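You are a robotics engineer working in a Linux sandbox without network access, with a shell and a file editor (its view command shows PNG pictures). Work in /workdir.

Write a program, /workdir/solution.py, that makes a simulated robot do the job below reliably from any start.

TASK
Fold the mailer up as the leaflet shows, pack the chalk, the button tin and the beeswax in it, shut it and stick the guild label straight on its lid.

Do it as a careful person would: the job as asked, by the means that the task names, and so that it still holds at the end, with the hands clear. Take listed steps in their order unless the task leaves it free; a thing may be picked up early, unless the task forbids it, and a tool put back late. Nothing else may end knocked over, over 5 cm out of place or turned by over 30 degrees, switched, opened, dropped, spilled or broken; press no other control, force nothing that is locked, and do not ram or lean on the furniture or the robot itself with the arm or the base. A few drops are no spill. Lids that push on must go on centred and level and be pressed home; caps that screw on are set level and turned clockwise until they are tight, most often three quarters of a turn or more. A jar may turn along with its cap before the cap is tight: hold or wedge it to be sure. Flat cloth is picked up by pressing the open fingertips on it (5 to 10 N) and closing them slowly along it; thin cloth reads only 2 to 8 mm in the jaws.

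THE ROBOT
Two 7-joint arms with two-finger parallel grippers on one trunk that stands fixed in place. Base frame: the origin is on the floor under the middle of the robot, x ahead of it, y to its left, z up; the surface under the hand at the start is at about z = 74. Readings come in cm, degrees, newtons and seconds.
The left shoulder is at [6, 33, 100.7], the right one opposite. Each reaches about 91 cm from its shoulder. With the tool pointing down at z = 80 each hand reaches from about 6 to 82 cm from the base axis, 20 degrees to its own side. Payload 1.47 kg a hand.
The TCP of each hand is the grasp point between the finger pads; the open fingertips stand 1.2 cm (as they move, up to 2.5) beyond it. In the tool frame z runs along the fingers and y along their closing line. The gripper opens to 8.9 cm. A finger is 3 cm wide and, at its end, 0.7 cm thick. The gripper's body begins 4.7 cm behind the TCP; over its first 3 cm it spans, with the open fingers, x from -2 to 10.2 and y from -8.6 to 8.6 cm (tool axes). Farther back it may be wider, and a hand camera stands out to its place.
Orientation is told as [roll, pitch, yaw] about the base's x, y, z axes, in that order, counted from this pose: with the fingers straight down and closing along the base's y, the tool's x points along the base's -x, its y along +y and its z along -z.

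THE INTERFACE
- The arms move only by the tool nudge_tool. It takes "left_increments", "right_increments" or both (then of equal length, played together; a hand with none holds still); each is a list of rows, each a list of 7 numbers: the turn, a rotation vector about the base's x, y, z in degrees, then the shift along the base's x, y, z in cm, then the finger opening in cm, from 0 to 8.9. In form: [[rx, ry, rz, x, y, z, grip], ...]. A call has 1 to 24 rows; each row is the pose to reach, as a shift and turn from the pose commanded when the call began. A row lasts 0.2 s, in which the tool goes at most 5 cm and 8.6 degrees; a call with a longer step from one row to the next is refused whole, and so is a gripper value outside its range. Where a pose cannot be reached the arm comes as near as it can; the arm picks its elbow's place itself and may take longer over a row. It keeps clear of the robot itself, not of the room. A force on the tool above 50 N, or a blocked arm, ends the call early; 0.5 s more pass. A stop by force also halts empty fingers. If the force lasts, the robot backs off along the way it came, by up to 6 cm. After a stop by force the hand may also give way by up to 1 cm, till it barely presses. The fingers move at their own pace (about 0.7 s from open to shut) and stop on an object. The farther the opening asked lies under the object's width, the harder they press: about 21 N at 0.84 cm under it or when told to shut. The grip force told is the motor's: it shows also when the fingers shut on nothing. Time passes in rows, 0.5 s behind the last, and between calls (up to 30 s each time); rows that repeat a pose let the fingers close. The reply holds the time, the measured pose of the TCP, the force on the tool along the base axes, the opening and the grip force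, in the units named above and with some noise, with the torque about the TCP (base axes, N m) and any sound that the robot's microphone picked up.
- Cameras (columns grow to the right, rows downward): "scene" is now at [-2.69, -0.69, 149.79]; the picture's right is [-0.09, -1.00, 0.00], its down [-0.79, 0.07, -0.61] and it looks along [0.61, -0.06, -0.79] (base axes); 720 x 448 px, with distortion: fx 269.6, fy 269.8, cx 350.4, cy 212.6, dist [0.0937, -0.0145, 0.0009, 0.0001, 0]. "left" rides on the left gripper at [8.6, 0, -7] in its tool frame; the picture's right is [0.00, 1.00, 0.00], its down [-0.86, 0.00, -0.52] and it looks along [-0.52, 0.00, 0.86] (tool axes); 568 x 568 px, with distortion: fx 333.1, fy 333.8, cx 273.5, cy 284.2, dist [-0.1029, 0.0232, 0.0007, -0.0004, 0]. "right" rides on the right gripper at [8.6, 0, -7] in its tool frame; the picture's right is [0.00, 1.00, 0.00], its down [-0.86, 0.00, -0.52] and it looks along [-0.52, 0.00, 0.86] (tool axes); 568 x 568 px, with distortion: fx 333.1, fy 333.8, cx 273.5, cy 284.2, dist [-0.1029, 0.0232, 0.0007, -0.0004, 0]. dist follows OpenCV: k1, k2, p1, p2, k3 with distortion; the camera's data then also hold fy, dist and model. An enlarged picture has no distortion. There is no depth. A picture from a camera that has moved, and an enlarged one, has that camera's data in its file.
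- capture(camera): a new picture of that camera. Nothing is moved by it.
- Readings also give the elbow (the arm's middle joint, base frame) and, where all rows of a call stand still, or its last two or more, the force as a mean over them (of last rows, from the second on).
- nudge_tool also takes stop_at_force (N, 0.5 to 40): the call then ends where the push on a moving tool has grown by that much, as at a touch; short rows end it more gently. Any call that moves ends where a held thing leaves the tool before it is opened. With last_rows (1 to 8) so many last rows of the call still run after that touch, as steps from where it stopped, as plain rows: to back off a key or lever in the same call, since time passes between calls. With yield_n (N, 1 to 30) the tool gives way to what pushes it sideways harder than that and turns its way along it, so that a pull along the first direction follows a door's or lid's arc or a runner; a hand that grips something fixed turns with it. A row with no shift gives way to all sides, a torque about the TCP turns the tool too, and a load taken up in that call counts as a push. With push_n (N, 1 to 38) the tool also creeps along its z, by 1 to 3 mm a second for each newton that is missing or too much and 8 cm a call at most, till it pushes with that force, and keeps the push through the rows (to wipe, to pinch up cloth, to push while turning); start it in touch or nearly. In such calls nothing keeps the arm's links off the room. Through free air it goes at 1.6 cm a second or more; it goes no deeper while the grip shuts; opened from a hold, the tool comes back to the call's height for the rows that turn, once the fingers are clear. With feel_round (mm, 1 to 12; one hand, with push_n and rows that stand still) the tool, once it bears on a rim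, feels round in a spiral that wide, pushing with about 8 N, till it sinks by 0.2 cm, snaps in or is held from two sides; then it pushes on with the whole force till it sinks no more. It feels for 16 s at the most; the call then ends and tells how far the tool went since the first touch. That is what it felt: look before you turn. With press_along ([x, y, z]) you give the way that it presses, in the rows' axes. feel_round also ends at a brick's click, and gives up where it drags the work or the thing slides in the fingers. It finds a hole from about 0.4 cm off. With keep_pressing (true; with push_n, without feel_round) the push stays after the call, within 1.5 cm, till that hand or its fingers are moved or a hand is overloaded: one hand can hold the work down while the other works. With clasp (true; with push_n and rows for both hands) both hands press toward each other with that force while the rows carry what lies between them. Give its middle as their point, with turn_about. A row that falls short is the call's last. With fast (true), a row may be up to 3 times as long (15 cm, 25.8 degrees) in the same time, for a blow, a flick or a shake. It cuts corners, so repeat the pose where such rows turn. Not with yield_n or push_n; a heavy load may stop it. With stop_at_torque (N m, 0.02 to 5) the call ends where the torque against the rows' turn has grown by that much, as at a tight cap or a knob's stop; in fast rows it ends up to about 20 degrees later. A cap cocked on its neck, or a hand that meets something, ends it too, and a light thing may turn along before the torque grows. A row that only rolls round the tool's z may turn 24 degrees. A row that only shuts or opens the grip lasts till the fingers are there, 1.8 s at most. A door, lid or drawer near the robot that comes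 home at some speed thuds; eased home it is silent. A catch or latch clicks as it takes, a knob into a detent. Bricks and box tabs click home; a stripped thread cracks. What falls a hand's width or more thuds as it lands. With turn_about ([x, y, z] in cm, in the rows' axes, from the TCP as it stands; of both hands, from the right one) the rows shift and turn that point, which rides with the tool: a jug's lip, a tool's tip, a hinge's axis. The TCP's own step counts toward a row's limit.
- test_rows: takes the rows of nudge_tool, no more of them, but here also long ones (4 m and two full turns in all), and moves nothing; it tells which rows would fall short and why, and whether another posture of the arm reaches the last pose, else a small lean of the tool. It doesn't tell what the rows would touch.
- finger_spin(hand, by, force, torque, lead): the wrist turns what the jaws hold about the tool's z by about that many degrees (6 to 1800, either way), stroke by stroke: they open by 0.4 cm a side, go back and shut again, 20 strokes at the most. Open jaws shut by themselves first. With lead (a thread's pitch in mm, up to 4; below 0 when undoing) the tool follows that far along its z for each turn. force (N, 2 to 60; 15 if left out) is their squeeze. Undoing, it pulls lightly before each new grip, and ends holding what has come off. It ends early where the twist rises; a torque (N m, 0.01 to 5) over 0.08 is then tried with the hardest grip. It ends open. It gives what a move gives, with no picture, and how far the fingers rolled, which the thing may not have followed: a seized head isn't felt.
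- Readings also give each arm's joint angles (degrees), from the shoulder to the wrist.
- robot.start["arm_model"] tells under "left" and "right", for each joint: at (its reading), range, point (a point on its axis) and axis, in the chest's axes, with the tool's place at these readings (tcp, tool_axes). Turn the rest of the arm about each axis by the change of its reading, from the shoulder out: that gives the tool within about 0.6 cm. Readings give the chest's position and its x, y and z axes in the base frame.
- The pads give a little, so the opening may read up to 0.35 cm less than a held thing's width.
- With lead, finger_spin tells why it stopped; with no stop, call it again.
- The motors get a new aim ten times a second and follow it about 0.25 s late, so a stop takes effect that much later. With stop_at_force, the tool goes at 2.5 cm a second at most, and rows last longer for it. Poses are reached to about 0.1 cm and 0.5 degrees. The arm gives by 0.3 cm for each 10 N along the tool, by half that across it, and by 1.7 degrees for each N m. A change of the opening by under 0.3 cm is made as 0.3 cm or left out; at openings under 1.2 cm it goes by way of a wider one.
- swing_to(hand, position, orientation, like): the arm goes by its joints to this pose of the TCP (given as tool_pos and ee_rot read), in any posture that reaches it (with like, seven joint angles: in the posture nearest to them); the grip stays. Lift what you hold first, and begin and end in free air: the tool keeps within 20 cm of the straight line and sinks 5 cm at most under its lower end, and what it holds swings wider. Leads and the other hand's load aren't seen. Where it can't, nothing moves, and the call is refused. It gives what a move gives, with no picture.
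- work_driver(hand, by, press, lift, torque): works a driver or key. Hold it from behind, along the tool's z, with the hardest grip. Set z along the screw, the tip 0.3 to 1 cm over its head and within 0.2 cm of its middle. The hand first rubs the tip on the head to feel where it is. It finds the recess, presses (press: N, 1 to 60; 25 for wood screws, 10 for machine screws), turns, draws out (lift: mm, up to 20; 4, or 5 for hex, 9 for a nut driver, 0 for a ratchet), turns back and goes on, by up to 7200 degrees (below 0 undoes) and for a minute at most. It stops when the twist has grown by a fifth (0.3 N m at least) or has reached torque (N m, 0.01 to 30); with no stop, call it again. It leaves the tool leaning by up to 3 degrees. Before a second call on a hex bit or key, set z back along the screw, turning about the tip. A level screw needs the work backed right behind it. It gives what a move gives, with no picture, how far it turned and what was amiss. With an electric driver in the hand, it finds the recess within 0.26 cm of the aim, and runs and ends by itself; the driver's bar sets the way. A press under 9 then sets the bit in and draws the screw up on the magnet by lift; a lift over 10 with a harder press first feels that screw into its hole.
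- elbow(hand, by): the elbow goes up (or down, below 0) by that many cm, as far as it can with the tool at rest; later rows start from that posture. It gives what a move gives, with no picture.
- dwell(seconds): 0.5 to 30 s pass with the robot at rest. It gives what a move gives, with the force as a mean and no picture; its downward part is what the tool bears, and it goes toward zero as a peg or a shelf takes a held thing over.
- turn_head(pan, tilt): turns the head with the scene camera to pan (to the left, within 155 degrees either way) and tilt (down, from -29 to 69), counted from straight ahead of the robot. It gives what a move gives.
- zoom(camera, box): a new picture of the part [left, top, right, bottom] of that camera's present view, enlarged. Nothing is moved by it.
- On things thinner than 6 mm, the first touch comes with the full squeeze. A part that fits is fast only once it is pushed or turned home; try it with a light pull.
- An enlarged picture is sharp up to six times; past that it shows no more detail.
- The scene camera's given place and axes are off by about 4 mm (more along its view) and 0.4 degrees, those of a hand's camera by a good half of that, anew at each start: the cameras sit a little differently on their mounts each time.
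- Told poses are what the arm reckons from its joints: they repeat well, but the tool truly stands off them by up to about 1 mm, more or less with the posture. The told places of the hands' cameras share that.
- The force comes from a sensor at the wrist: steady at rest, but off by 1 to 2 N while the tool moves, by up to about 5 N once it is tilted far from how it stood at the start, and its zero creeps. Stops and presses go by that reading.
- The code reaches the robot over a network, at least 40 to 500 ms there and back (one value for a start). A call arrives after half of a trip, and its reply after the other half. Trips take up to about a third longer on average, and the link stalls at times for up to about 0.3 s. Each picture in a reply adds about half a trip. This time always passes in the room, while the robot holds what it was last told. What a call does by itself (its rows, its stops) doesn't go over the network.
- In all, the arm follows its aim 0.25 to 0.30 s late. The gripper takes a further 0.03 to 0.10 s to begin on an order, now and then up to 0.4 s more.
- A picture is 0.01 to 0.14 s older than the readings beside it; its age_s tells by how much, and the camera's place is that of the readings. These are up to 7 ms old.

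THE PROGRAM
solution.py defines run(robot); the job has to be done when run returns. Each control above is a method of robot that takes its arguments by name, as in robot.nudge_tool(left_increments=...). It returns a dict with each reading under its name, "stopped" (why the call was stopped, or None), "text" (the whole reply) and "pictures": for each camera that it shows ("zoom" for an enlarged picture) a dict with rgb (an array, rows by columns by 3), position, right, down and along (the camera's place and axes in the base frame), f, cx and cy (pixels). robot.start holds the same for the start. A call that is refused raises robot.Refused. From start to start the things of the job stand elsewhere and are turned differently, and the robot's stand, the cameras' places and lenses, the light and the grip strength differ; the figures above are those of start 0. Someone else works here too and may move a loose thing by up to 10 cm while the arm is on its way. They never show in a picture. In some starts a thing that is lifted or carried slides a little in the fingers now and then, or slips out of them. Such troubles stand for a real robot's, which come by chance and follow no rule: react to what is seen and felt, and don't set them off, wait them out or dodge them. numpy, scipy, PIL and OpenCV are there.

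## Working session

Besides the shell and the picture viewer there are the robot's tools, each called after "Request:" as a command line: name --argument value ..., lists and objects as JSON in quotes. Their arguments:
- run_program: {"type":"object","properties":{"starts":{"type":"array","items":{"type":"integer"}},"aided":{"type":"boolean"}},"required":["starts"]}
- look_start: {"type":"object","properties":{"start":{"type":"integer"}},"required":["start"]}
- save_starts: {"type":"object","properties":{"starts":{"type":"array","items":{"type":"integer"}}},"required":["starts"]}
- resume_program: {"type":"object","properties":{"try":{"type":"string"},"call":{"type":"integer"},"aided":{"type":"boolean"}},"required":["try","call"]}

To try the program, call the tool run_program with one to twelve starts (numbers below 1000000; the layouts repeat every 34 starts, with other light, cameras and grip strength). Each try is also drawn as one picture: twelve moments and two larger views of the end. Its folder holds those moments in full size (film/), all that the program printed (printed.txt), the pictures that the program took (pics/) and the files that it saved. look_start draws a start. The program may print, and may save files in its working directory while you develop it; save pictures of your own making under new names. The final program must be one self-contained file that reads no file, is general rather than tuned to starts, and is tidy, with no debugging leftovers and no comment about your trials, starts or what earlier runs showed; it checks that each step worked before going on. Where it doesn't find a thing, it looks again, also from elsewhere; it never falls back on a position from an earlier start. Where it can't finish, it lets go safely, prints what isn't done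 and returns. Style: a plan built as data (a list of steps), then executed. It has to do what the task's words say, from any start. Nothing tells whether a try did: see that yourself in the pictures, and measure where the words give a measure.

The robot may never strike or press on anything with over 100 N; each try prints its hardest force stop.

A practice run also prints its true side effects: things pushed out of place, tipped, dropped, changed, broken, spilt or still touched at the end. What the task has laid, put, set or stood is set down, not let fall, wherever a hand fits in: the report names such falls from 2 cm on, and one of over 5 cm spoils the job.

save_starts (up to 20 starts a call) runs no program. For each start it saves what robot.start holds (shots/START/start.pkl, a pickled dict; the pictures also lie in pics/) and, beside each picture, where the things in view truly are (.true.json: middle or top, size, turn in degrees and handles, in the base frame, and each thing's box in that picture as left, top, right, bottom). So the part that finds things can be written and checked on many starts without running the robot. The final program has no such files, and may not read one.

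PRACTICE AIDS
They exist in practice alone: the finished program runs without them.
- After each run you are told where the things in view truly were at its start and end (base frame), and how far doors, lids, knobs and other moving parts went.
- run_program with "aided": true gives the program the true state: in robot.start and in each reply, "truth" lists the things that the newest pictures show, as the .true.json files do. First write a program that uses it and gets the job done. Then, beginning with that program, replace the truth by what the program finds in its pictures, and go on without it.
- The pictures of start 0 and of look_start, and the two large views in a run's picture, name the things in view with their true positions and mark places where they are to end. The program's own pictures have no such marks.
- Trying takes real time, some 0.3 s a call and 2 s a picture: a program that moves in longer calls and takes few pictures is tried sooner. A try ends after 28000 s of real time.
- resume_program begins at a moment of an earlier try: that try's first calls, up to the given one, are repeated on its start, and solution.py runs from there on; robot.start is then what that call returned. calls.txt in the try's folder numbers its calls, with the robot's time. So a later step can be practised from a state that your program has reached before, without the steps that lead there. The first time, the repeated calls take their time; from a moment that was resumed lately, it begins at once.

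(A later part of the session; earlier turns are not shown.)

```bash
cd /workdir; cat dev/lib.py
```

```text
import numpy as np, cv2, json
from scipy.spatial.transform import Rotation as Rot
R0=np.diag([-1.,1.,-1.])
def A(*x): return np.array(x,float)
def unit(v): v=np.array(v,float); return v/np.linalg.norm(v)
def rz(a): return Rot.from_euler('z',a,degrees=True).as_matrix()
def ry(a): return Rot.from_euler('y',a,degrees=True).as_matrix()
def rx(a): return Rot.from_euler('x',a,degrees=True).as_matrix()
def rv(ax,a): return Rot.from_rotvec(unit(ax)*np.radians(a)).as_matrix()
def rpy(e): return Rot.from_euler('xyz',e,degrees=True).as_matrix()@R0
def to_rpy(R): return Rot.from_matrix(R@R0).as_euler('xyz',degrees=True)
def rvec(R): return Rot.from_matrix(R).as_rotvec(degrees=True)
def down(yaw): return rz(yaw)@R0
def frame(z,x):
    z=unit(z); x=unit(np.array(x,float)-z*np.dot(x,z)); return np.column_stack([x,np.cross(z,x),z])
H=('left','right')
class Rig:
    def __init__(s,robot):
        s.robot=robot; s.r=robot.start; s.cmd={}; s.truth={}; s.n=0
        s.take(robot.start); s.kin={h:Kin(robot.start.get('arm_model',ARM_MODEL)[h],A(*robot.start['chest position'])) for h in H}
        for h in H:
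            s.cmd[h]=[s.pos(h),s.rot(h),float(np.clip(s.r[h+'_width'],0,8.9))]
            if s.cmd[h][2]<0.3: s.cmd[h][2]=0.
    def take(s,r):
        if 'left_tool_pos' in r: s.r=r
        if 'truth' in r: s.truth={t['name']:t for t in r['truth']}
        return r
    def pos(s,h): return A(*s.r[h+'_tool_pos'])
    def rot(s,h): return rpy(s.r[h+'_ee_rot'])
    def force(s,h): return A(*s.r[h+'_ft_force'])
    def sync(s,h): s.cmd[h][0]=s.pos(h); s.cmd[h][1]=s.rot(h)
    def move(s,step=4.0,turn=8.0,**kw):
        ways={h:kw.pop(h) for h in H if h in kw}
        n=max(len(w) for w in ways.values())
        cur={h:list(s.cmd[h]) for h in ways}; rows={h:[] for h in ways}
        for i in range(n):
            tg={}
            k=1
            for h,w in ways.items():
                t=w[min(i,len(w)-1)]; t=list(t)+[None]*(3-len(t))
                t=[cur[h][j] if t[j] is None else t[j] for j in range(3)]; t[0]=np.array(t[0],float); tg[h]=t
                k=max(k,int(np.ceil(np.linalg.norm(t[0]-cur[h][0])/step-1e-6)),int(np.ceil(np.linalg.norm(rvec(t[1]@cur[h][1].T))/turn-1e-6)))
            for h in ways:
                c,t=cur[h],tg[h]; w=rvec(t[1]@c[1].T)
                for j in range(1,k+1):
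                    f=j/k
                    rows[h].append([c[0]+(t[0]-c[0])*f,Rot.from_rotvec(w*f,degrees=True).as_matrix()@c[1],c[2]+(t[2]-c[2])*f])
                cur[h]=t
        N=len(next(iter(rows.values())))
        for a in range(0,N,24):
            args={}
            for h in ways:
                c=s.cmd[h]
                args[h+'_increments']=[[*map(float,rvec(R@c[1].T)),*map(float,p-c[0]),float(np.clip(g,0,8.9))] for p,R,g in rows[h][a:a+24]]
            r=s.take(s.robot.nudge_tool(**args,**kw))
            for h in ways: s.cmd[h]=list(rows[h][a:a+24][-1])
            extra=[l for l in r['text'].split('\n') if not l.startswith(('clock','left_','right_','chest','head pan','left joints allow','right joints allow'))]
            extra=[l[:230] for l in extra if l and l!=r['stopped']]
            if extra or r['stopped']: print('   >>',(r['stopped'] or '')[:75],*extra)
            short='out of reach' in r['text']
            if r['stopped'] and 'held thing left' in r['stopped'] and not getattr(s,'carry',False) and 'push_n' not in kw:
                k=a+int(r['stopped'].split('row ')[1].split()[0])
                for h in ways: s.sync(h)
                return s.move(step=step,turn=turn,**{h:rows[h][min(k,N-1):] for h in ways},**kw)
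            if r['stopped'] or short or 'push_n' in kw or 'yield_n' in kw:
                for h in ways: s.sync(h)
                if short: raise RuntimeError('short '+str([s.r[h+'_joint angles'] for h in H]))
                if r['stopped']: return r
        return r
    def go(s,h,p=None,R=None,g=None,**kw): return s.move(**{h:[(p,R,g)]},**kw)
    def by(s,h,d,**kw): return s.go(h,s.cmd[h][0]+A(*d),**kw)
    def grip(s,h,g):
        s.cmd[h][2]=g; return s.go(h,g=g)
    def swing(s,h,p,R,like=None):
        kw={} if like is None else {'like':list(map(float,like))}
        r=s.take(s.robot.swing_to(hand=h,position=list(map(float,p)),orientation=list(map(float,to_rpy(R))),**kw)); s.cmd[h][:2]=[np.array(p,float),R]
        if r['stopped']: print('swing',r['stopped']); s.sync(h)
        return r
    def fly(s,h,p,R):
        q,c=s.kin[h].best(p,R,s.r[h+'_joint angles'])
        return s.swing(h,p,R,q)
    def dwell(s,t=0.5): return s.take(s.robot.dwell(seconds=t))
    def cap(s,cam,name=None):
        r=s.take(s.robot.capture(camera=cam)); p=r['pictures'][cam]
        if name: s.save(p,name)
        return p
    def save(s,p,name):
        cv2.imwrite(name+'.png',p['rgb'][:,:,::-1]); json.dump({k:(v.tolist() if hasattr(v,'tolist') else v) for k,v in p.items() if k!='rgb'},open(name+'.json','w'))
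    def zoom(s,cam,box,name=None):
        r=s.take(s.robot.zoom(camera=cam,box=[int(b) for b in box])); p=r['pictures']['zoom']
        if name: s.save(p,name)
        return p
    def show(s,tag='',hands=H):
        print(tag,f"t={s.r['clock']}",*[f"{h[0]}: p={s.r[h+'_tool_pos']} e={np.linalg.norm(s.pos(h)-s.cmd[h][0]):.2f} F={s.r[h+'_ft_force']} w={s.r[h+'_width']}".replace(', ',' ') for h in hands])
    def angles(s):
        return ' '.join(f"{''.join(w[0] for w in k.split()[1:]) if len(k.split())>2 else k.split()[1]}={t['now']:.0f}" for k,t in sorted(s.truth.items()) if 'now' in t)
def project(p,X):
    X=np.atleast_2d(X)-np.array(p['position']); x=X@p['right']/(X@p['along']); y=X@p['down']/(X@p['along'])
    if 'dist' in p:
        k1,k2,p1,p2,k3=p['dist']; r=x*x+y*y; k=1+k1*r+k2*r*r+k3*r**3
        x,y=x*k+2*p1*x*y+p2*(r+2*x*x),y*k+p1*(r+2*y*y)+2*p2*x*y
    return np.column_stack([x*p['f']+p['cx'],y*p.get('fy',p['f'])+p['cy']])
TIP=2.45
class Box:
    def __init__(s,c,yaw): s.c=A(c[0],c[1],74.0); s.yaw=yaw; s.R=rz(yaw)
    def __call__(s,u,v,z=0): return s.c+s.R@A(u,v,z)
    def d(s,u,v,z=0): return s.R@A(u,v,z)
def tcp(tip,R): return np.array(tip,float)-R[:,2]*TIP
def look(g,name,c,half=24):
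    sc=g.sc=getattr(g,'sc',None) or g.robot.start.get('pictures',{}).get('scene') or g.cap('scene'); u=project(sc,c)[0]; k=sc['f']*half/np.linalg.norm(A(*c)-sc['position'])
    g.zoom('scene',[u[0]-k,u[1]-k*.62,u[0]+k,u[1]+k*.62],name)
def lean(D,toward,a):
    "tool D tilted by a so that its tip points along the level direction toward"
    return rv(np.cross([0,0,-1],toward),a)@D
def at(point,R,off): return np.array(point,float)-R@A(*off)
ARM_MODEL={'left': {'at': [38.8, -18.09, -14.91, 120.32, -4.68, 77.22, -154.3], 'range': [[-175.0, 175.0], [-116.0, 118.0], [-175.0, 175.0], [-3.0, 181.0], [-175.0, 175.0], [-95.0, 178.0], [-175.0, 175.0]], 'point': [[6.0, 33.0, 0.0], [6.0, 33.0, 0.0], [-1.09, 38.7, 27.85], [3.52, 36.73, 29.43], [35.44, 22.11, 29.4], [35.44, 22.11, 29.4], [42.3, 18.82, 19.7]], 'axis': [[0.0, 0.0, -1.0], [0.6266, 0.7793, 0.0], [0.242, -0.1945, -0.9506], [0.4148, 0.9064, -0.0799], [-0.8793, 0.4219, 0.2209], [0.4325, 0.9016, -0.0004], [-0.0001, 0.0005, 1.0]], 'slides': [False, False, False, False, False, False, False], 'tcp': [42.3, 18.82, 4.72], 'tool_axes': [[-1.0, -0.0013, -0.0001], [-0.0013, 1.0, -0.0005], [0.0001, -0.0005, -1.0]]}, 'right': {'at': [55.12, -9.73, -25.32, 114.59, -4.39, 74.38, -148.85], 'range': [[-175.0, 175.0], [-116.0, 118.0], [-175.0, 175.0], [-3.0, 181.0], [-175.0, 175.0], [-95.0, 178.0], [-175.0, 175.0]], 'point': [[6.0, -33.0, 0.0], [6.0, -33.0, 0.0], [3.17, -37.06, 28.88], [7.68, -34.51, 29.68], [37.95, -16.8, 27.83], [37.95, -16.8, 27.83], [44.43, -12.87, 18.12]], 'axis': [[0.0, 0.0, 1.0], [-0.8204, 0.5718, 0.0], [-0.0967, -0.1387, 0.9856], [-0.5005, 0.8627, 0.0723], [0.8225, 0.4999, -0.2711], [-0.5197, 0.8543, -0.0014], [-0.0009, -0.0022, -1.0]], 'slides': [False, False, False, False, False, False, False], 'tcp': [44.42, -12.9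, 3.14], 'tool_axes': [[-1.0, -0.0029, 0.001], [-0.0029, 1.0, -0.0022], [-0.0009, -0.0022, -1.0]]}}
class Kin:
    def __init__(s,m,chest):
        s.q0=np.radians(m['at']); s.lim=np.radians(m['range']); s.pt=np.array(m['point'])+chest; s.ax=np.array([unit(a) for a in m['axis']])
        s.tcp=A(*m['tcp'])+chest; s.R=Rot.from_matrix(np.array(m['tool_axes']).T).as_matrix()
        s.side=np.sign(s.pt[0,1])
    def fk(s,q):
        Rs=Rot.from_rotvec(s.ax*(q-s.q0)[:,None]).as_matrix(); R=np.eye(3); t=np.zeros(3); P=[];X=[]
        for i in range(7):
            P.append(R@s.pt[i]+t); X.append(R@s.ax[i]); t=t+R@(s.pt[i]-Rs[i]@s.pt[i]); R=R@Rs[i]
        return R@s.tcp+t,R@s.R,np.array(P),np.array(X)
    def ik(s,p,R,q,it=60):
        q=np.array(q,float)
        for _ in range(it):
            t,T,P,X=s.fk(q); e=np.r_[(p-t)/30,Rot.from_matrix(R@T.T).as_rotvec()]
            if np.linalg.norm(e)<1e-3: break
            J=np.vstack([np.cross(X,t-P).T/30,X.T]); d=J.T@np.linalg.solve(J@J.T+1e-3*np.eye(6),e)
            q=q+d*min(1,.4/np.abs(d).max()); q[6]=(q[6]+np.pi)%(2*np.pi)-np.pi
            q[:6]=np.clip(q[:6],s.lim[:6,0],s.lim[:6,1])
        return q,np.linalg.norm(e)
    def track(s,p,R,q):
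        q=np.array(q,float); nom=np.radians([25,-10,0,110,0,80,0]); w=A(1,1,1,0,.6,0,0)
        for k in range(14):
            t,T,P,X=s.fk(q); e=np.r_[(p-t)/30,Rot.from_matrix(R@T.T).as_rotvec()]
            J=np.vstack([np.cross(X,t-P).T/30,X.T]); Ji=J.T@np.linalg.inv(J@J.T+(2e-3+.3*e@e)*np.eye(6)); d=Ji@e
            if k<4:
                n=np.linalg.svd(J)[2][-1]; d=d+n*np.clip(n@((nom-q)*w-12*np.sign(q)*np.maximum(np.abs(q)-2.6,0)*A(1,0,1,0,1,0,1))*.3,-.04,.04)
            q=np.clip(q+d*min(1,.15/np.abs(d).max()),s.lim[:,0],s.lim[:,1])
            if k>4 and np.linalg.norm(e)<1e-3: break
        return q,np.linalg.norm(e)
    def best(s,p,R,now=None):
        out=[]
        for seed in ([30,-20,0,110,0,80,0],[0,20,30,110,0,80,0],[-20,30,60,110,-30,80,0],[40,30,0,110,40,80,0],[40,30,0,110,-40,80,0]):
            q,e=s.ik(np.array(p,float),R,np.radians(seed))
            P=s.fk(q)[2]; m=np.degrees(np.minimum(q-s.lim[:,0],s.lim[:,1]-q)).min()
            out.append((1000*e+max(0,20-m)-P[3,2]*.5+.1*abs(np.degrees(q[4])),np.degrees(q),e))
        c,q,e=min(out,key=lambda x:x[0]); return q,e
def true_box(g):
    T=g.truth; m=T['mailer']; c=A(*m['centre'][:2]); yaw=m['yaw']
    loc={'mailer left outer wall':(-9.3,0),'mailer right outer wall':(9.3,0),'mailer front wall':(0,-5.15),'mailer back wall':(0,5.15)}
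    an=[]
    for n,y0 in (('mailer left outer wall',90),('mailer right outer wall',-90),('mailer front wall',180),('mailer back wall',0)):
        if n in T: a=T[n]['axis']; an.append((np.degrees(np.arctan2(a[1],a[0]))-y0-yaw+180)%360-180)
    if an: yaw+=np.clip(np.mean(an),-.5,.5)
    return Box(c,yaw)
def tip_len(g): return 2.45+np.sqrt(5.5**2-(g/2-.9)**2)-5.426
class Arm:
    """poses as (a,v,z,la,lv,spin,grip): a = outward on the hand's own side, body leaning (la,lv), spin 0 camera to robot, 90 inward"""
    def __init__(s,g,h): s.g=g; s.h=h; s.sg=-1 if h=='left' else 1
    def pose(s,q):
        B=s.g.B; a,v,z,la,lv,spin,gr=q; R=down(B.yaw+90-s.sg*spin); t=np.hypot(la,lv)
        if t>1e-6: R=rv(np.cross([0,0,1],B.d(s.sg*la,lv)),t)@R
        return B(s.sg*a,v,z)-R[:,2]*tip_len(gr),R,gr
    def now(s,real=False):
        B=s.g.B; p,R,gr=s.g.cmd[s.h]
        if real: p,R=s.g.pos(s.h),s.g.rot(s.h)
        u,v,z=B.R.T@(p+R[:,2]*tip_len(gr)-B.c); up=B.R.T@-R[:,2]; n=np.hypot(*up[:2]); t=np.degrees(np.arctan2(n,up[2])); l=up[:2]/max(n,1e-9)*t
        D=rv(np.cross([0,0,1],-R[:,2]),-t)@R if n>1e-6 else R
        yaw=np.degrees(np.arctan2(-D[1,0],-D[0,0])); spin=(-s.sg*(yaw-B.yaw-90)+60)%360-60
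        return A(s.sg*u,v,z,s.sg*l[0],l[1],spin,gr)
    def fill(s,q,cur): return A(*[c if x is None else x for x,c in zip(list(q)+[None]*(7-len(q)),cur)])
    def go(s,*pts,**kw): return together(s.g,{s:pts},**kw)
    def F(s): f=s.g.B.R.T@s.g.force(s.h); return A(s.sg*f[0],f[1],f[2]).round(1)
    def press(s,n=20): return s.g.move(**{s.h:[(None,)]*6},push_n=n,keep_pressing=True,press_along=[0,0,-1])
    def rep(s,tag=''):
        m=s.g.truth.get('mailer',{}); print(tag,s.now(True)[:3].round(2),'F',s.F(),s.g.angles(),m.get('centre'),m.get('yaw'),m.get('tilt'))
def together(g,ways,step=4.,turn=8.,**kw):
    cur={a:a.now() for a in ways}; out={a.h:[] for a in ways}
    for i in range(max(map(len,ways.values()))):
        tg={a:a.fill(w[min(i,len(w)-1)],cur[a]) for a,w in ways.items()}
        k=max(1,*[int(np.ceil(max(np.linalg.norm(tg[a][:3]-cur[a][:3])/step,np.linalg.norm(tg[a][3:6]-cur[a][3:6])/turn)-1e-3)) for a in ways])
        for a in ways: out[a.h]+=[a.pose(cur[a]+(tg[a]-cur[a])*j/k) for j in range(1,k+1)]
        cur=tg
    return g.move(**out,step=4.9,turn=8.5,**kw)
def setup(robot):
    g=Rig(robot); g.sc=g.cap('scene'); g.B=true_box(g); return g,Arm(g,'left'),Arm(g,'right')
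def cs(a): a=np.radians(a); return np.cos(a),np.sin(a)
KNOWN={}
def angles(s):
    KNOWN.update({k:t['now'] for k,t in s.truth.items() if 'now' in t})
    return ' '.join(f"{''.join(w[0] for w in k.split()[1:]) if len(k.split())>2 else k.split()[1]}={t['now']:.0f}" for k,t in sorted(s.truth.items()) if abs(t.get('now',0))>=.5)
Rig.angles=angles

def hint(g,**ang):
    if dry(g): g.robot.ang.update(ang)
def dry(g): return type(g.robot).__name__=='Fake'
```

```bash
cd /workdir; cat dev/steps.py dev/e7.py; cat dev/mk dev/dry dev/pr dev/sheet
```

```text
def rebox(g):
    g.cap('scene'); g.B=true_box(g); print('box',g.B.c[:2],round(g.B.yaw,1),g.angles())
def pad_v(a,v,z,T,G,s):
    "inner pad edge of the finger on side s (along v) at (v,z); body leans T to that side"
    c,n=cs(T); return (a,v-s*G/2*c,z+G/2*n,0,s*T,90,G)
def pad_a(a,v,z,T,G,spin=0):
    c,n=cs(T); return (a-G/2*c,v,z+G/2*n,T,0,spin,G)
def lift_back(g,W):
    a=4; P=lambda v,z: pad_v(a,v,z,3.5,8.9,1)
    def edge(th,pre): c,s=cs(th); r=21.65-pre-min(th,16)*.006; return P(5.15+r*c,r*s+.03)
    W.go(P(27.6,4),P(27.6,.6)); W.go(P(27.6,.03),edge(0,0),edge(0,.2),edge(0,.4),step=.4); W.rep('back touch')
    W.go(*[edge(t,.4) for t in (.5,1.5,3,5,8,11,14,17,20,24,28,32,36,40)]); hint(g,bw=34,lid=9); W.rep('back lifted')
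    g.dwell(1.5); hint(g,bw=18,lid=0); W.go(P(24,12.5),P(26.5,8.5)); W.rep('back set')
def lift_front(g,W):
    a=2.8; P=lambda v,z: pad_v(a,v,z,7,4,-1)
    def edge(th,pre): c,s=cs(th); r=6.1-pre; return P(-5.15-r*c,r*s+.05)
    W.go(P(-12,4),P(-12,.6)); W.go(P(-12,.05),edge(0,0),edge(0,.3),edge(0,.6),step=.4); W.rep('front touch')
    W.go(*[edge(t,.6) for t in (2,5,9,14,20,26,32,38,42)]); hint(g,fw=40); W.rep('front lifted')
    g.dwell(1.5); hint(g,fw=21); W.go(P(-11.2,4),P(-12.5,3.5)); W.rep('front set')
def fold_front(g,W,top=143):
    a=4
    def face(v,z,t): c,s=cs(t); return (a,v-.65*c,z-.65*s,0,-t,90,0)
    def arc(th,r,t): c,s=cs(th); return face(-5.15-r*c-.14*s,.14+r*s-.14*c,t)
    def cam(th,d,t):
        c,s=cs(th); C,S=cs(t); return face(-5.15-6.1*c-.14*s+d*S-.62*C,.14+6.1*s-.14*c-d*C-.62*S,t)
    W.go((a,-14.5,4,0,-15,90,0),face(-12.3,.7,25))
    W.go(face(-11,.7,25),cam(30,2,25),cam(40,1.8,25),cam(50,1.8,25),cam(60,1.8,25),*[arc(t,4.5,25) for t in (70,80,90,100,110)],arc(120,4.5,30),arc(130,4.5,35),arc(top,4.5,35),step=1); hint(g,fw=top); W.rep('front over')
    g.dwell(3); hint(g,fw=83); W.go(arc(120,4.7,30),arc(100,4.7,25),arc(80,4.7,25),(a,-9,5),(a,-10,14,0,0)); W.rep('front done')
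def fold_back(g,W,top=139):
    a=0; P=lambda v,z,G=8.9: pad_v(a,v,z,0,G,1)
    def edge(th,d=2.8): c,s=cs(th); return P(5.15+21.55*c,21.55*s-d)
    def arc(th): c,s=cs(th); return P(5.15+18.7*c+.14*s,18.7*s-.14*c,6)
    W.go(P(26.6,4.5)); W.rep('behind')
    W.go(*[edge(t) for t in range(20,90,10)],*[arc(t) for t in range(90,top-4,10)],arc(top),step=3); hint(g,bw=top-7,lid=9); W.rep('back over')
    g.dwell(3); hint(g,bw=78,lid=0); W.go(*[arc(t) for t in (125,110,95,80)],P(11,20,6),P(11,25,6)); W.rep('back done')
def ear(g,W,s,top=150):
    "s=-1 front ear, +1 back ear"
    ha,hv=(8.9,5.45) if s<0 else (9.1,5.7); z=1.7; r=3.4
    def at(e):
        c,n=cs(e); side=np.clip((90-e)/15,-1,1); lv=0 if s<0 else -np.interp(e,[45,110],[0,10])
        return (ha+r*c+.14*n+1.1,s*(hv-r*n+.14*c+.65*side),z,np.interp(e,[45,110],[48,44]) if s>0 else 42,lv,90,0)
    q=at(0); name=W.h[0]+('fe' if s<0 else 'be')
    W.go((17,s*2,7,*q[3:]),(18,s*9,6),(q[0],s*9,z))
    hint(g,**{name:top}); W.go(*[at(e) for e in range(0,top+1,15)]); W.rep('ear over')
    g.dwell(3); hint(g,**{name:84}); W.go(*[at(e) for e in (135,115,95,75)],(15,s*2.5,3),(17,s*2,7)); W.rep('ear done')
def lift_side(g,W):
    P=lambda a,z: pad_a(a,0,z+.03,3.5,8.9); n=W.h[0]
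    W.go(P(23.2,5),P(23.2,.6)); W.go(P(23.2,0),P(22.4,0),P(22.05,0),step=.4); W.rep('side touch')
    W.go(P(22.03,.2),P(22,.6),P(21.95,1.3),P(21.8,2.3),P(21.5,3.4),P(21.1,4.5),P(20.4,6),P(19.6,7.2),P(18.8,8.3)); W.rep('side lifted')
    g.dwell(1); hint(g,**{n+'ow':15,n+'wt':3,n+'iw':3}); W.go(P(21,7.5),P(23.5,6)); W.rep('side set')
def fold_side(g,W):
    n=W.h[0]
    def face(a,z,t): c,s=cs(t); return (a+.65*c,0,z-.65*s,t,0,0,0)
    def edge(th,d=2.2): c,s=cs(th); return (9.3+13*c+1.2,0,max(13*s-d,.5),0,0,0,0)
    W.go((25,0,7,0,0,0,0),(24.5,0,.6))
    W.go(*[edge(t) for t in (12,18,25,35,45,60,75,88)],face(8.2,10.7,0),step=2); hint(g,**{n+'ow':90,n+'wt':15,n+'iw':10}); W.rep('outer up')
    def roll(p,t,r=4.3): c,s=cs(p); return face(9.3-.65*cs(max(0,90-p))[0]-r*s+.14*c,6.3+.65*max(c,0)+r*c+.14*s,t)
    W.go(roll(30,0),roll(45,0),roll(60,0),roll(75,0),(4.4,0,6.5,0,0,0,0),step=1); hint(g,**{n+'wt':60,n+'iw':30}); W.rep('inner level')
    def jaw(ai,ao,z): return ((ai+ao)/2,0,z,0,0,0,ao-ai)
    W.go(jaw(4.4,5.4,6.6),jaw(4.4,8,6.6),jaw(4.4,11,6.6),jaw(4.4,11,6.6)); W.rep('opened')
    W.go(jaw(4.5,10.7,5.6),jaw(4.6,10,4.7),jaw(5,9.6,3.8),jaw(5.6,9.5,3),jaw(6.4,9.5,2.4),step=.5); hint(g,**{n+'wt':90,n+'iw':60}); W.rep('down')
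    W.go(jaw(7.2,9.5,2.1),jaw(7.9,9.5,2),(8.98,0,2,0,0,0,0),(8.98,0,2,0,0,0,0),(8.98,0,2,0,0,0,0)); hint(g,**{n+'iw':90}); W.rep('pinched'); print(g.r[W.h+'_width'])
    W.go((8.98,0,1.4),step=.2); W.rep('seated')
    W.go((8.98,0,1.6,0,0,0,3.5),(8.98,0,1.6),(8.98,0,1.6),(8.98,0,9)); W.rep('free')
def run(robot):
    g,L,R=setup(robot); print(g.B.c,g.B.yaw)
    if not dry(g):
        g.B=Box((52.87,1.6),-90.4)
        w=[(18,7.5,8,0,0,0,0),(18,7.5,.5),(18,7.5,0)]; together(g,{L:w,R:w})
        w=[(18,1,0),(18,1.5,0),(18,1.5,12)]; together(g,{L:w,R:w},step=1.2); rebox(g)
    together(g,{R:[(7,2,8,0,35,0,4),(-3,2.2,1)],L:[(12,-13,10,0,-7,90,4),(8,-12,6)]})
    R.press(26); lift_front(g,L); fold_front(g,L); L.go((22,-8,14)); rebox(g)
    together(g,{R:[(-3,2.2,3),(-3,0,4,0,0),(-3,-1.5,3,0,-15),(-3,-1.5,1)],L:[(24,-2,14),(24,10,14),(16,22,12,0,0,90,8.9),(8,24,8)]})
    R.press(20); lift_back(g,L)
    R.go((-3,-1.5,3),(4,-1,10,0,-10),(14,0,10,45,0,90,5),(14,0,1.3))
    R.press(22); fold_back(g,L); L.go((18,11,25)); rebox(g); look(g,'a',g.B(0,0,4),22)
    together(g,{R:[(14,0,3),(14,-1,9),(7,-1,10,20,-10,0,0),(5,-1,1)],L:[(22,0,18,30,0,90,0)]})
    R.press(25); ear(g,L,-1); ear(g,L,1); rebox(g); look(g,'b',g.B(0,0,4),22)
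    lift_side(g,L); fold_side(g,L); L.go((20,0,14)); rebox(g); look(g,'c',g.B(0,0,4),22)
#!/bin/bash
cd /workdir; cat dev/lib.py "$@" > solution.py; python3 -m py_compile solution.py && echo ok
#!/usr/bin/env python3
"dry [x y yaw] : kinematic dry run of solution.py; prints clearances per call"
import sys,pickle,os; sys.path.insert(0,'/workdir/dev'); sys.path.insert(0,'/workdir')
from geo import *
import geo
st=pickle.load(open('/workdir/shots/2/start.pkl','rb'))
class Fake:
    class Refused(Exception): pass
    dry=True
    def __init__(s,c,yaw):
        s.B=Box(c,yaw); s.k={h:Kin(ARM_MODEL[h],A(0,0,100.71)) for h in H}; s.q={h:np.radians(st[h+'_joint angles']) for h in H}
        s.p={h:[A(*st[h+'_tool_pos']),rpy(st[h+'_ee_rot']),8.87] for h in H}; s.t=0; s.n=0; s.ang={}; s.start=s.reply(); s.start['arm_model']=ARM_MODEL; s.tag=''
    def reply(s,**k):
        r=dict(clock=round(s.t,1),stopped=None,text='',pictures={c:st['pictures']['scene' if c=='zoom' else c] for c in ('scene','left','right','zoom')}); r['chest position']=[0,0,100.71]
        for h in H: r.update({h+'_tool_pos':list(s.p[h][0]),h+'_ee_rot':list(to_rpy(s.p[h][1])),h+'_width':s.p[h][2],h+'_ft_force':[0,0,0],h+'_grasp_force':0,h+'_wrist_torque':[0,0,0],h+'_joint angles':list(np.degrees(s.q[h]).round())})
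        r['truth']=[dict(name='mailer',centre=list(s.B.c),yaw=s.B.yaw,tilt=0)]; return r
    def check(s,w,hs):
        bs={h:world(*s.p[h]) for h in H}; cl={h:cloud(bs[h]) for h in H}
        def low(k,v): w[k]=min(w.get(k,v),v)
        low('hh',min(dist(bs['left'],*cl['right']),dist(bs['right'],*cl['left'])))
        X,N=panels(s.B,s.ang)
        for h in hs:
            m=~np.isin(cl[h][1],('pad','back')); i=cl[h][0][m,2].argmin(); low(h[0]+'table',(round(float(cl[h][0][m][i,2]-74),1),str(cl[h][1][m][i])))
            low(h[0]+'card',dist(bs[h],X,N,('pad','back')))
    def nudge_tool(s,**k):
        hs=[h for h in H if h+'_increments' in k]; p0={h:list(s.p[h]) for h in hs}; w={}; n=len(k[hs[0]+'_increments']); assert n<=24
        for i in range(n):
            for h in hs:
                r=k[h+'_increments'][i]; p=p0[h][0]+r[3:6]; R=Rot.from_rotvec(r[:3],degrees=True).as_matrix()@p0[h][1]
                assert np.linalg.norm(p-s.p[h][0])<=5.001
                s.p[h]=[p,R,r[6]]; q,e=s.k[h].track(p,R,s.q[h]); mg=np.degrees(np.minimum(q-s.k[h].lim[:,0],s.k[h].lim[:,1]-q)); j=np.degrees(np.abs(q-s.q[h]).max()); s.q[h]=q
                if e>6e-3: w[h[0]+'REACH']=(round(float(e*30),1),)
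                if mg.min()<4: w[h[0]+'JOINT']=(int(mg.argmin()+1),round(mg.min()))
                if j>40: w[h[0]+'JUMP']=(round(j),)
            if i%2==0 or i==n-1: s.check(w,hs)
        s.t+=n*.2+.7; s.n+=1
        w={a:b for a,b in w.items() if a.upper()[1:]==a[1:] or b[0]<(2 if a=='hh' else 1)}
        if w: print(f'    #{s.n} t={s.t:.0f}',*[f'{a}{b}' for a,b in w.items()])
        return s.reply()
    def swing_to(s,hand,position,orientation,like=None):
        s.p[hand][:2]=[A(*position),rpy(orientation)]; s.q[hand]=s.k[hand].ik(*s.p[hand][:2],np.radians(like) if like else s.q[hand])[0]; s.t+=4; s.n+=1; return s.reply()
    def dwell(s,seconds): s.t+=seconds+.5; s.n+=1; return s.reply()
    def capture(s,**k): s.t+=.5; s.n+=1; return s.reply()
    zoom=turn_head=capture
    def draw(s): draw(s.B,s.ang,[s.p[h] for h in H])
a=[float(x) for x in sys.argv[1:]] or [48.5,1.6,-90]
os.makedirs('/tmp/dry',exist_ok=True); os.chdir('/tmp/dry')
import solution
f=Fake(a[:2],a[2]); solution.Arm.rep=lambda s,tag='':print(tag) if tag!='' else None; solution.run(f); print('time',round(f.t),'calls',f.n)
#!/bin/bash
cd /workdir; d=$(ls -d runs/${1}* | tail -1); grep -v '^ *$' $d/printed.txt | cut -c1-${2:-260}
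#!/usr/bin/env python3
import sys,glob,os; sys.path.insert(0,'/workdir/dev')
from util import *
a=sys.argv[1:]
d=sorted(glob.glob('/workdir/runs/*'))[-1]
if os.path.isdir('/workdir/runs/'+a[0]): d='/workdir/runs/'+a.pop(0)
elif a[0].isdigit() and len(a[0])==3: d=glob.glob('/workdir/runs/'+a.pop(0)+'_*')[0]
cols,w=int(a[0]),int(a[1]); names=[]
for p in a[2:]: names+=sorted(glob.glob(d+'/'+p+'.png'))
sheet(names,'/tmp/s.png',cols,w); print(d,len(names))
```

```bash
cd /workdir; cat dev/geo.py dev/util.py; ls pics | head; ls start0/pics; cat shots/2/pics/*scene.true.json | head -c 6000
```

```text
import sys; sys.path.insert(0,'/workdir/dev')
from lib import *
def hand_boxes(g):
    "(name, centre, half, R) in the tool frame"
    t=tip_len(g); I=np.eye(3); out=[]
    for s in (-1,1):
        out+=[('pad',A(0,s*(g/2+.325),t-2),A(1.6,.325,2),I),('back',A(0,s*(g/2+.96),t-3),A(.8,.31,2.15),I)]
        a=A(0,s*(g/2+1.3),t-4.7); b=A(0,s*2.0,-7.7)
        def link(a,b,w,hx): 
            z=unit(b-a); return ('link',(a+b)/2,A(hx,w,np.linalg.norm(b-a)/2+w*.6),np.column_stack([[1,0,0],np.cross(z,[1,0,0]),z]))
        c=A(0,s*(g/2+4.3),t-6.3)
        out+=[link(a,b,.55,1.6),link(a,c,.7,.9),link(c,A(0,s*3.5,-9.2),.7,.9)]
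    out+=[('palm',A(0,0,-7.2),A(2.6,4.6,2.5),I),('body',A(0,0,-12),A(3.6,3.9,3),I),('cam',A(9.6,0,-8.7),A(2.1,2.1,1.4),ry(-31)),
          ('stalk',A(6.3,0,-11.5),A(3.6,1.5,.6),ry(-25)),('bbox',A(-4.7,0,-11.5),A(1.3,2,2.5),I),('wrist',A(0,0,-22),A(3.9,3.9,7),I)]
    return out
CUBE=np.array([[x,y,z] for x in np.linspace(-1,1,5) for y in np.linspace(-1,1,5) for z in np.linspace(-1,1,5) if max(abs(x),abs(y),abs(z))==1])
def world(p,R,g): return [(n,p+R@c,h,R@Q) for n,c,h,Q in hand_boxes(g)]
def cloud(bs): return np.vstack([(CUBE*h)@Q.T+c for n,c,h,Q in bs]),np.repeat([b[0] for b in bs],len(CUBE))
def dist(bs,X,names=None,skip=()):
    best=(99,'','')
    for n,c,h,Q in bs:
        if n in skip: continue
        d=np.abs((X-c)@Q)-h; d=np.linalg.norm(np.maximum(d,0),axis=1)+np.minimum(d.max(1),0); i=d.argmin()
        if d[i]<best[0]: best=(round(float(d[i]),1),n,str(names[i]) if names is not None else '')
    return best
def poly_pts(P,d=.35):
    P=np.array(P,float); lo,hi=P.min(0),P.max(0); G=np.array([[x,y] for x in np.arange(lo[0],hi[0],.7) for y in np.arange(lo[1],hi[1],.7)])
    G=G[[cv2.pointPolygonTest(P.astype(np.float32),tuple(map(float,q)),False)>=0 for q in G]]
    E=[a+(b-a)*t for a,b in zip(P,np.roll(P,-1,0)) for t in np.arange(0,1,d/max(np.linalg.norm(b-a),d))]
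    return np.vstack([G,E])
PAN={'fw':(None,(0,-5.15),(-1,0),[(-9,-5.15),(9,-5.15),(9,-11.25),(-9,-11.25)]),'bw':(None,(0,5.15),(1,0),[(-9.1,5.15),(9.1,5.15),(9.1,11.3),(-9.1,11.3)]),
 'lid':('bw',(0,11.3),(1,0),[(-8.3,11.3),(8.3,11.3),(8.3,21.3),(-8.3,21.3)]),'tuck':('lid',(0,21.3),(1,0),[(-7.8,21.3),(7.8,21.3),(7.8,25.3),(6.3,26.8),(-6.3,26.8),(-7.8,25.3)])}
for n,s in (('l',-1),('r',1)):
    m=lambda P:[(s*u,v) for u,v in P]; ax=(0,-s)
    PAN[n+'fe']=('fw',(s*8.9,0),ax,m([(8.9,-5.5),(13.5,-5.5),(13.9,-5.9),(13.9,-9.55),(11.4,-11),(8.9,-11.1)]))
    PAN[n+'be']=('bw',(s*9.1,0),ax,m([(9.1,5.5),(13.5,5.5),(13.9,5.9),(13.9,9.55),(11.4,11),(9.1,11.1)]))
    PAN[n+'ow']=(None,(s*9.3,0),ax,m([(9.3,-5.3),(15.45,-5.3),(15.45,5.3),(9.3,5.3)]))
    PAN[n+'wt']=(n+'ow',(s*15.45,0),ax,m([(15.45,-5.1),(16.1,-5.1),(16.1,5.1),(15.45,5.1)]))
    PAN[n+'iw']=(n+'wt',(s*16.1,0),ax,m([(16.1,-5),(22.1,-4.65),(22.1,-.95),(22.4,-.95),(22.4,.95),(22.1,.95),(22.1,4.65),(16.1,5)]))
    PAN[n+'lw']=('lid',(s*8.3,0),ax,m([(8.3,11.5),(10.5,12),(12.3,13.4),(13.5,15.8),(13.5,18.9),(8.4,20.5)]))
PTS={k:poly_pts(v[3]) for k,v in PAN.items()}
def fold(k,X,ang):
    while k:
        par,o,ax,_=PAN[k]; o=A(*o,.14); X=(X-o)@rv([*ax,0],ang.get(k,0)).T+o; k=par
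    return X
def panels(B,ang):
    X=[fold(k,np.c_[P,np.full(len(P),.14)],ang) for k,P in PTS.items()]
    return np.vstack(X)@B.R.T+B.c,np.repeat(list(PTS),[len(x) for x in X])
def draw(B,ang,hands,name='/tmp/s.png',sc=9):
    X,_=panels(B,ang); sets=[(X,(200,150,255))]+[(cloud(world(*h))[0],c) for h,c in zip(hands,((255,200,0),(0,255,0)))]
    ims=[]
    for i,j,o in ((0,1,25),(0,2,4),(1,2,4)):
        im=np.zeros((50*sc,54*sc,3),np.uint8)
        for P,c in sets:
            Q=(P-B.c)@B.R
            for x,y in zip((Q[:,i]+27)*sc,(50-o-Q[:,j])*sc): cv2.circle(im,(int(x),int(y)),1,c,-1)
        ims.append(im)
    cv2.imwrite(name,np.hstack(ims))
import sys; sys.path.insert(0,'/workdir/dev')
from lib import *
def load(n):
    p=json.load(open(n+'.json')); p={k:(np.array(v) if isinstance(v,list) else v) for k,v in p.items()}; p['rgb']=cv2.imread(n+'.png')[:,:,::-1]; return p
def ortho(p,c,yaw,ur,vr,z,res=20):
    u=np.arange(ur[0],ur[1],1/res); v=np.arange(vr[1],vr[0],-1/res); U,V=np.meshgrid(u,v)
    X=np.stack([U,V,0*U],-1).reshape(-1,3)@rz(yaw).T+[c[0],c[1],z]
    q=project(p,X).reshape(*U.shape,2).astype(np.float32)
    return cv2.remap(np.ascontiguousarray(p['rgb'][:,:,::-1]),q[...,0],q[...,1],cv2.INTER_CUBIC)
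def grid(im,ur,vr,res,stp=1):
    for u in range(int(ur[0]),int(ur[1])+1,stp):
        x=int((u-ur[0])*res); cv2.putText(im,str(u),(x-6,10),0,.35,(255,255,255))
        for v in range(int(vr[0]),int(vr[1])+1,stp):
            y=int((vr[1]-v)*res); cv2.circle(im,(x,y),1,(255,0,0) if u%5 or v%5 else (0,255,0),-1)
    for v in range(int(vr[0]),int(vr[1])+1,stp): cv2.putText(im,str(v),(0,int((vr[1]-v)*res)+4),0,.35,(255,255,255))
    return im
def sheet(names,out,cols=3,w=480):
    ims=[]
    for n in names:
        im=cv2.imread(n); im=cv2.resize(im,(w,int(w*im.shape[0]/im.shape[1])),interpolation=cv2.INTER_AREA)
        cv2.putText(im,n.split('/')[-1][:-4],(4,16),0,.55,(0,255,255),2); ims.append(im)
    rows=[]
    for i in range(0,len(ims),cols):
        r=ims[i:i+cols]; h=max(x.shape[0] for x in r)
        r=[np.pad(x,((0,h-x.shape[0]),(0,0),(0,0))) for x in r]; r=np.hstack(r); rows.append(np.pad(r,((0,0),(0,cols*w-r.shape[1]),(0,0))))
    cv2.imwrite(out,np.vstack(rows))
000_left.json
000_left.png
000_right.json
000_right.png
000_scene.json
000_scene.png
{"time_s": 0.0, "things": [{"name": "mailer", "centre": [52.9, 1.6, 74.1], "size": [18.6, 10.3, 0.3], "yaw": -90.0, "tilt": 0, "foot_top_z": [74.0, 74.3], "box": [321, 222, 378, 249]}, {"name": "chalk", "centre": [74.9, 25.7, 74.8], "size": [5.8, 3.8, 1.7], "yaw": -118.0, "tilt": 0, "foot_top_z": [74.0, 75.7], "box": [280, 180, 298, 194]}, {"name": "mailer inside", "top": [53.3, 1.6, 74.3], "size": [14.2, 7.6], "yaw": -90.0}, {"name": "button tin", "centre": [59.6, 41.2, 74.8], "size": [4.6, 4.6, 1.7], "yaw": 105.0, "tilt": 0, "foot_top_z": [74.0, 75.7], "box": [230, 210, 245, 222]}, {"name": "beeswax", "centre": [65.1, 22.5, 74.8], "size": [4.8, 4.2, 1.7], "yaw": -157.0, "tilt": 0, "foot_top_z": [74.0, 75.7], "box": [286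, 200, 300, 212]}, {"name": "guild label", "centre": [55.4, -39.6, 81.6], "size": [8.5, 6.0, 0.0], "yaw": -74.0, "tilt": 0, "foot_top_z": [81.5, 81.6], "box": [461, 208, 496, 227]}, {"name": "mailer right inner wall", "centre": [52.7, -17.5, 74.1], "handles": [[52.7, -19.7, 74.1]], "moves": "turns", "axis": [-1.0, 0.01, 0.0], "pivot": [52.7, -14.5, 74.1], "now": -0.0, "shut_open": [90.0, 0.0], "box": [395, 224, 416, 248]}, {"name": "mailer right wall top", "centre": [52.7, -14.2, 74.1], "moves": "turns", "axis": [-1.0, 0.01, 0.0], "pivot": [52.7, -13.8, 74.1], "now": -0.0, "shut_open": [90.0, 0.0], "box": [394, 224, 398, 248]}, {"name": "mailer right outer wall", "centre": [52.8, -10.8, 74.1], "moves": "turns", "axis": [-1.0, 0.01, 0.0], "pivot": [52.8, -7.7, 74.1], "now": -0.0, "shut_open": [90.0, 0.0], "box": [376, 223, 396, 249]}, {"name": "mailer right back ear", "centre": [60.8, -9.7, 74.1], "handles": [[60.4, -11.4, 74.1]], "moves": "turns", "axis": [-1.0, 0.01, 0.0], "pivot": [61.1, -7.5, 74.1], "now": 0.0, "shut_open": [90.0, 0.0], "box": [375, 210, 389, 223]}, {"name": "label feeder", "centre": [60.5, -38.1, 77.7], "size": [12.0, 11.8, 7.5], "yaw": -74.0, "tilt": 0, "foot_top_z": [74.0, 81.5], "box": [439, 191, 493, 234]}, {"name": "mailer right front ear", "centre": [44.7, -9.6, 74.1], "handles": [[45.1, -11.3, 74.1]], "moves": "turns", "axis": [-1.0, 0.01, 0.0], "pivot": [44.5, -7.3, 74.1], "now": -0.0, "shut_open": [90.0, 0.0], "box": [376, 249, 392, 264]}, {"name": "mailer left inner wall", "centre": [53.0, 20.7, 74.1], "handles": [[53.0, 22.9, 74.1]], "moves": "turns", "axis": [1.0, -0.01, 0.0], "pivot": [53.0, 17.7, 74.1], "now": -0.0, "shut_open": [90.0, 0.0], "box": [282, 222, 304, 246]}, {"name": "mailer right lid wing", "centre": [69.0, -9.0, 74.1], "handles":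 [[70.0, -11.2, 74.1]], "moves": "turns", "axis": [-1.0, 0.01, 0.0], "pivot": [68.9, -6.7, 74.1], "now": 0.0, "shut_open": [90.0, 0.0], "box": [372, 192, 386, 210]}, {"name": "mailer left wall top", "centre": [53.0, 17.4, 74.1], "moves": "turns", "axis": [1.0, -0.01, 0.0], "pivot": [53.0, 17.0, 74.1], "now": -0.0, "shut_open": [90.0, 0.0], "box": [300, 222, 306, 245]}, {"name": "mailer left outer wall", "centre": [53.0, 14.0, 74.1], "moves": "turns", "axis": [1.0, -0.01, 0.0], "pivot": [52.9, 10.9, 74.1], "now": -0.0, "shut_open": [90.0, 0.0], "box": [302, 221, 323, 247]}]}
```

View /workdir/start0/pics/000_scene.png

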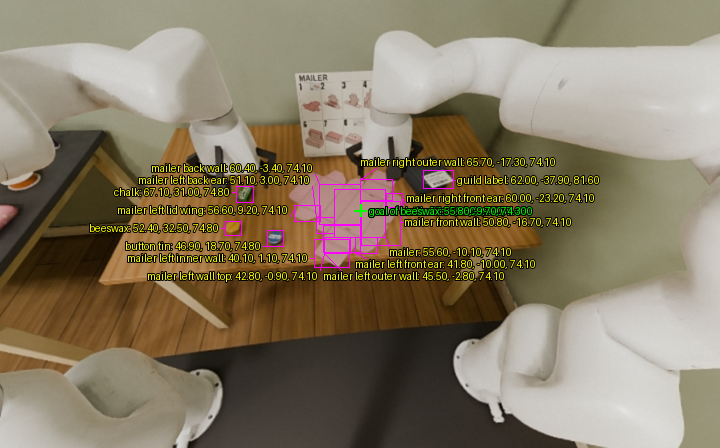

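```bash
cd /workdir; ls runs/023*; cut -c1-220 runs/023*/calls.txt | head -50; dev/pr 023 300
```

```text
calls.txt
film
film.png
pics
printed.txt
solution.py
1 0.3 s capture
2 3.6 s nudge_tool
3 8.0 s nudge_tool
4 8.5 s capture
5 13.0 s nudge_tool
6 15.2 s nudge_tool
7 17.0 s nudge_tool
8 19.2 s nudge_tool
9 22.0 s nudge_tool
10 24.5 s dwell
11 25.9 s nudge_tool
12 27.7 s nudge_tool
13 32.5 s nudge_tool
14 36.5 s dwell
15 39.2 s nudge_tool
16 41.3 s nudge_tool
17 41.7 s capture
18 44.0 s nudge_tool
19 48.1 s nudge_tool
20 50.4 s nudge_tool
21 52.3 s nudge_tool
[52.9  1.6 74. ] -90.5
box [47.7  1.6] -90.5 
front touch [ 2.83 -9.11  0.24] F [ 0.6 -7.7  2.7]  [47.8, 1.7, 74.1] -90.0 0
front lifted [ 2.78 -7.27  3.98] F [-0.1  0.  -0.2] fw=6 [48.0, 1.8, 74.1] -91.0 0
front set [  2.8  -10.54   3.71] F [ 0.1 -0.2 -0.1] fw=6 [48.0, 1.8, 74.1] -91.0 0
front over [ 4.04 -2.16  2.55] F [-0.2  0.1  0.1] fw=7 low=1 [48.3, 1.8, 74.1] -91.0 0
front done [  3.98 -10.07  14.01] F [ 0.1  0.1 -0.1] fw=7 low=1 [48.3, 1.8, 74.1] -91.0 0
box [48.3  1.8] -91.1 fw=7 low=1
   >> stopped in row 5 (right hand): the held thing left the tool; the commanded 
   >>  left hand out of reach, approached as far as the arm can: row 1 (row 1: joint 1 at its end (1 is at the shoulder); short by 2.7 cm and 2.0 degrees)
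Traceback (most recent call last):
  File "solution.py", line 275, in run
    R.press(20); lift_back(g,L)
                 ~~~~~~~~~^^^^^
  File "solution.py", line 212, in lift_back
    W.go(P(27.6,4),P(27.6,.6)); W.go(P(27.6,.03),edge(0,0),edge(0,.2),edge(0,.4),step=.4); W.rep('back touch')
    ~~~~^^^^^^^^^^^^^^^^^^^^^^
  File "solution.py", line 177, in go
    def go(s,*pts,**kw): return together(s.g,{s:pts},**kw)
                                ~~~~~~~~^^^^^^^^^^^^^^^^^^
  File "solution.py", line 189, in together
    return g.move(**out,step=4.9,turn=8.5,**kw)
           ~~~~~~^^^^^^^^^^^^^^^^^^^^^^^^^^^^^^
  File "solution.py", line 67, in move
    if short: raise RuntimeError('short '+str([s.r[h+'_joint angles'] for h in H]))
              ^^^^^^^^^^^^^^^^^^^^^^^^^^^^^^^^^^^^^^^^^^^^^^^^^^^^^^^^^^^^^^^^^^^^^
RuntimeError: short [[175.3, -82.6, -91.3, 44.4, -83.9, 94.3, -51.5], [-2.3, 43.6, 53.4, 113.4, -68.4, 47.5, -87.6]]
```

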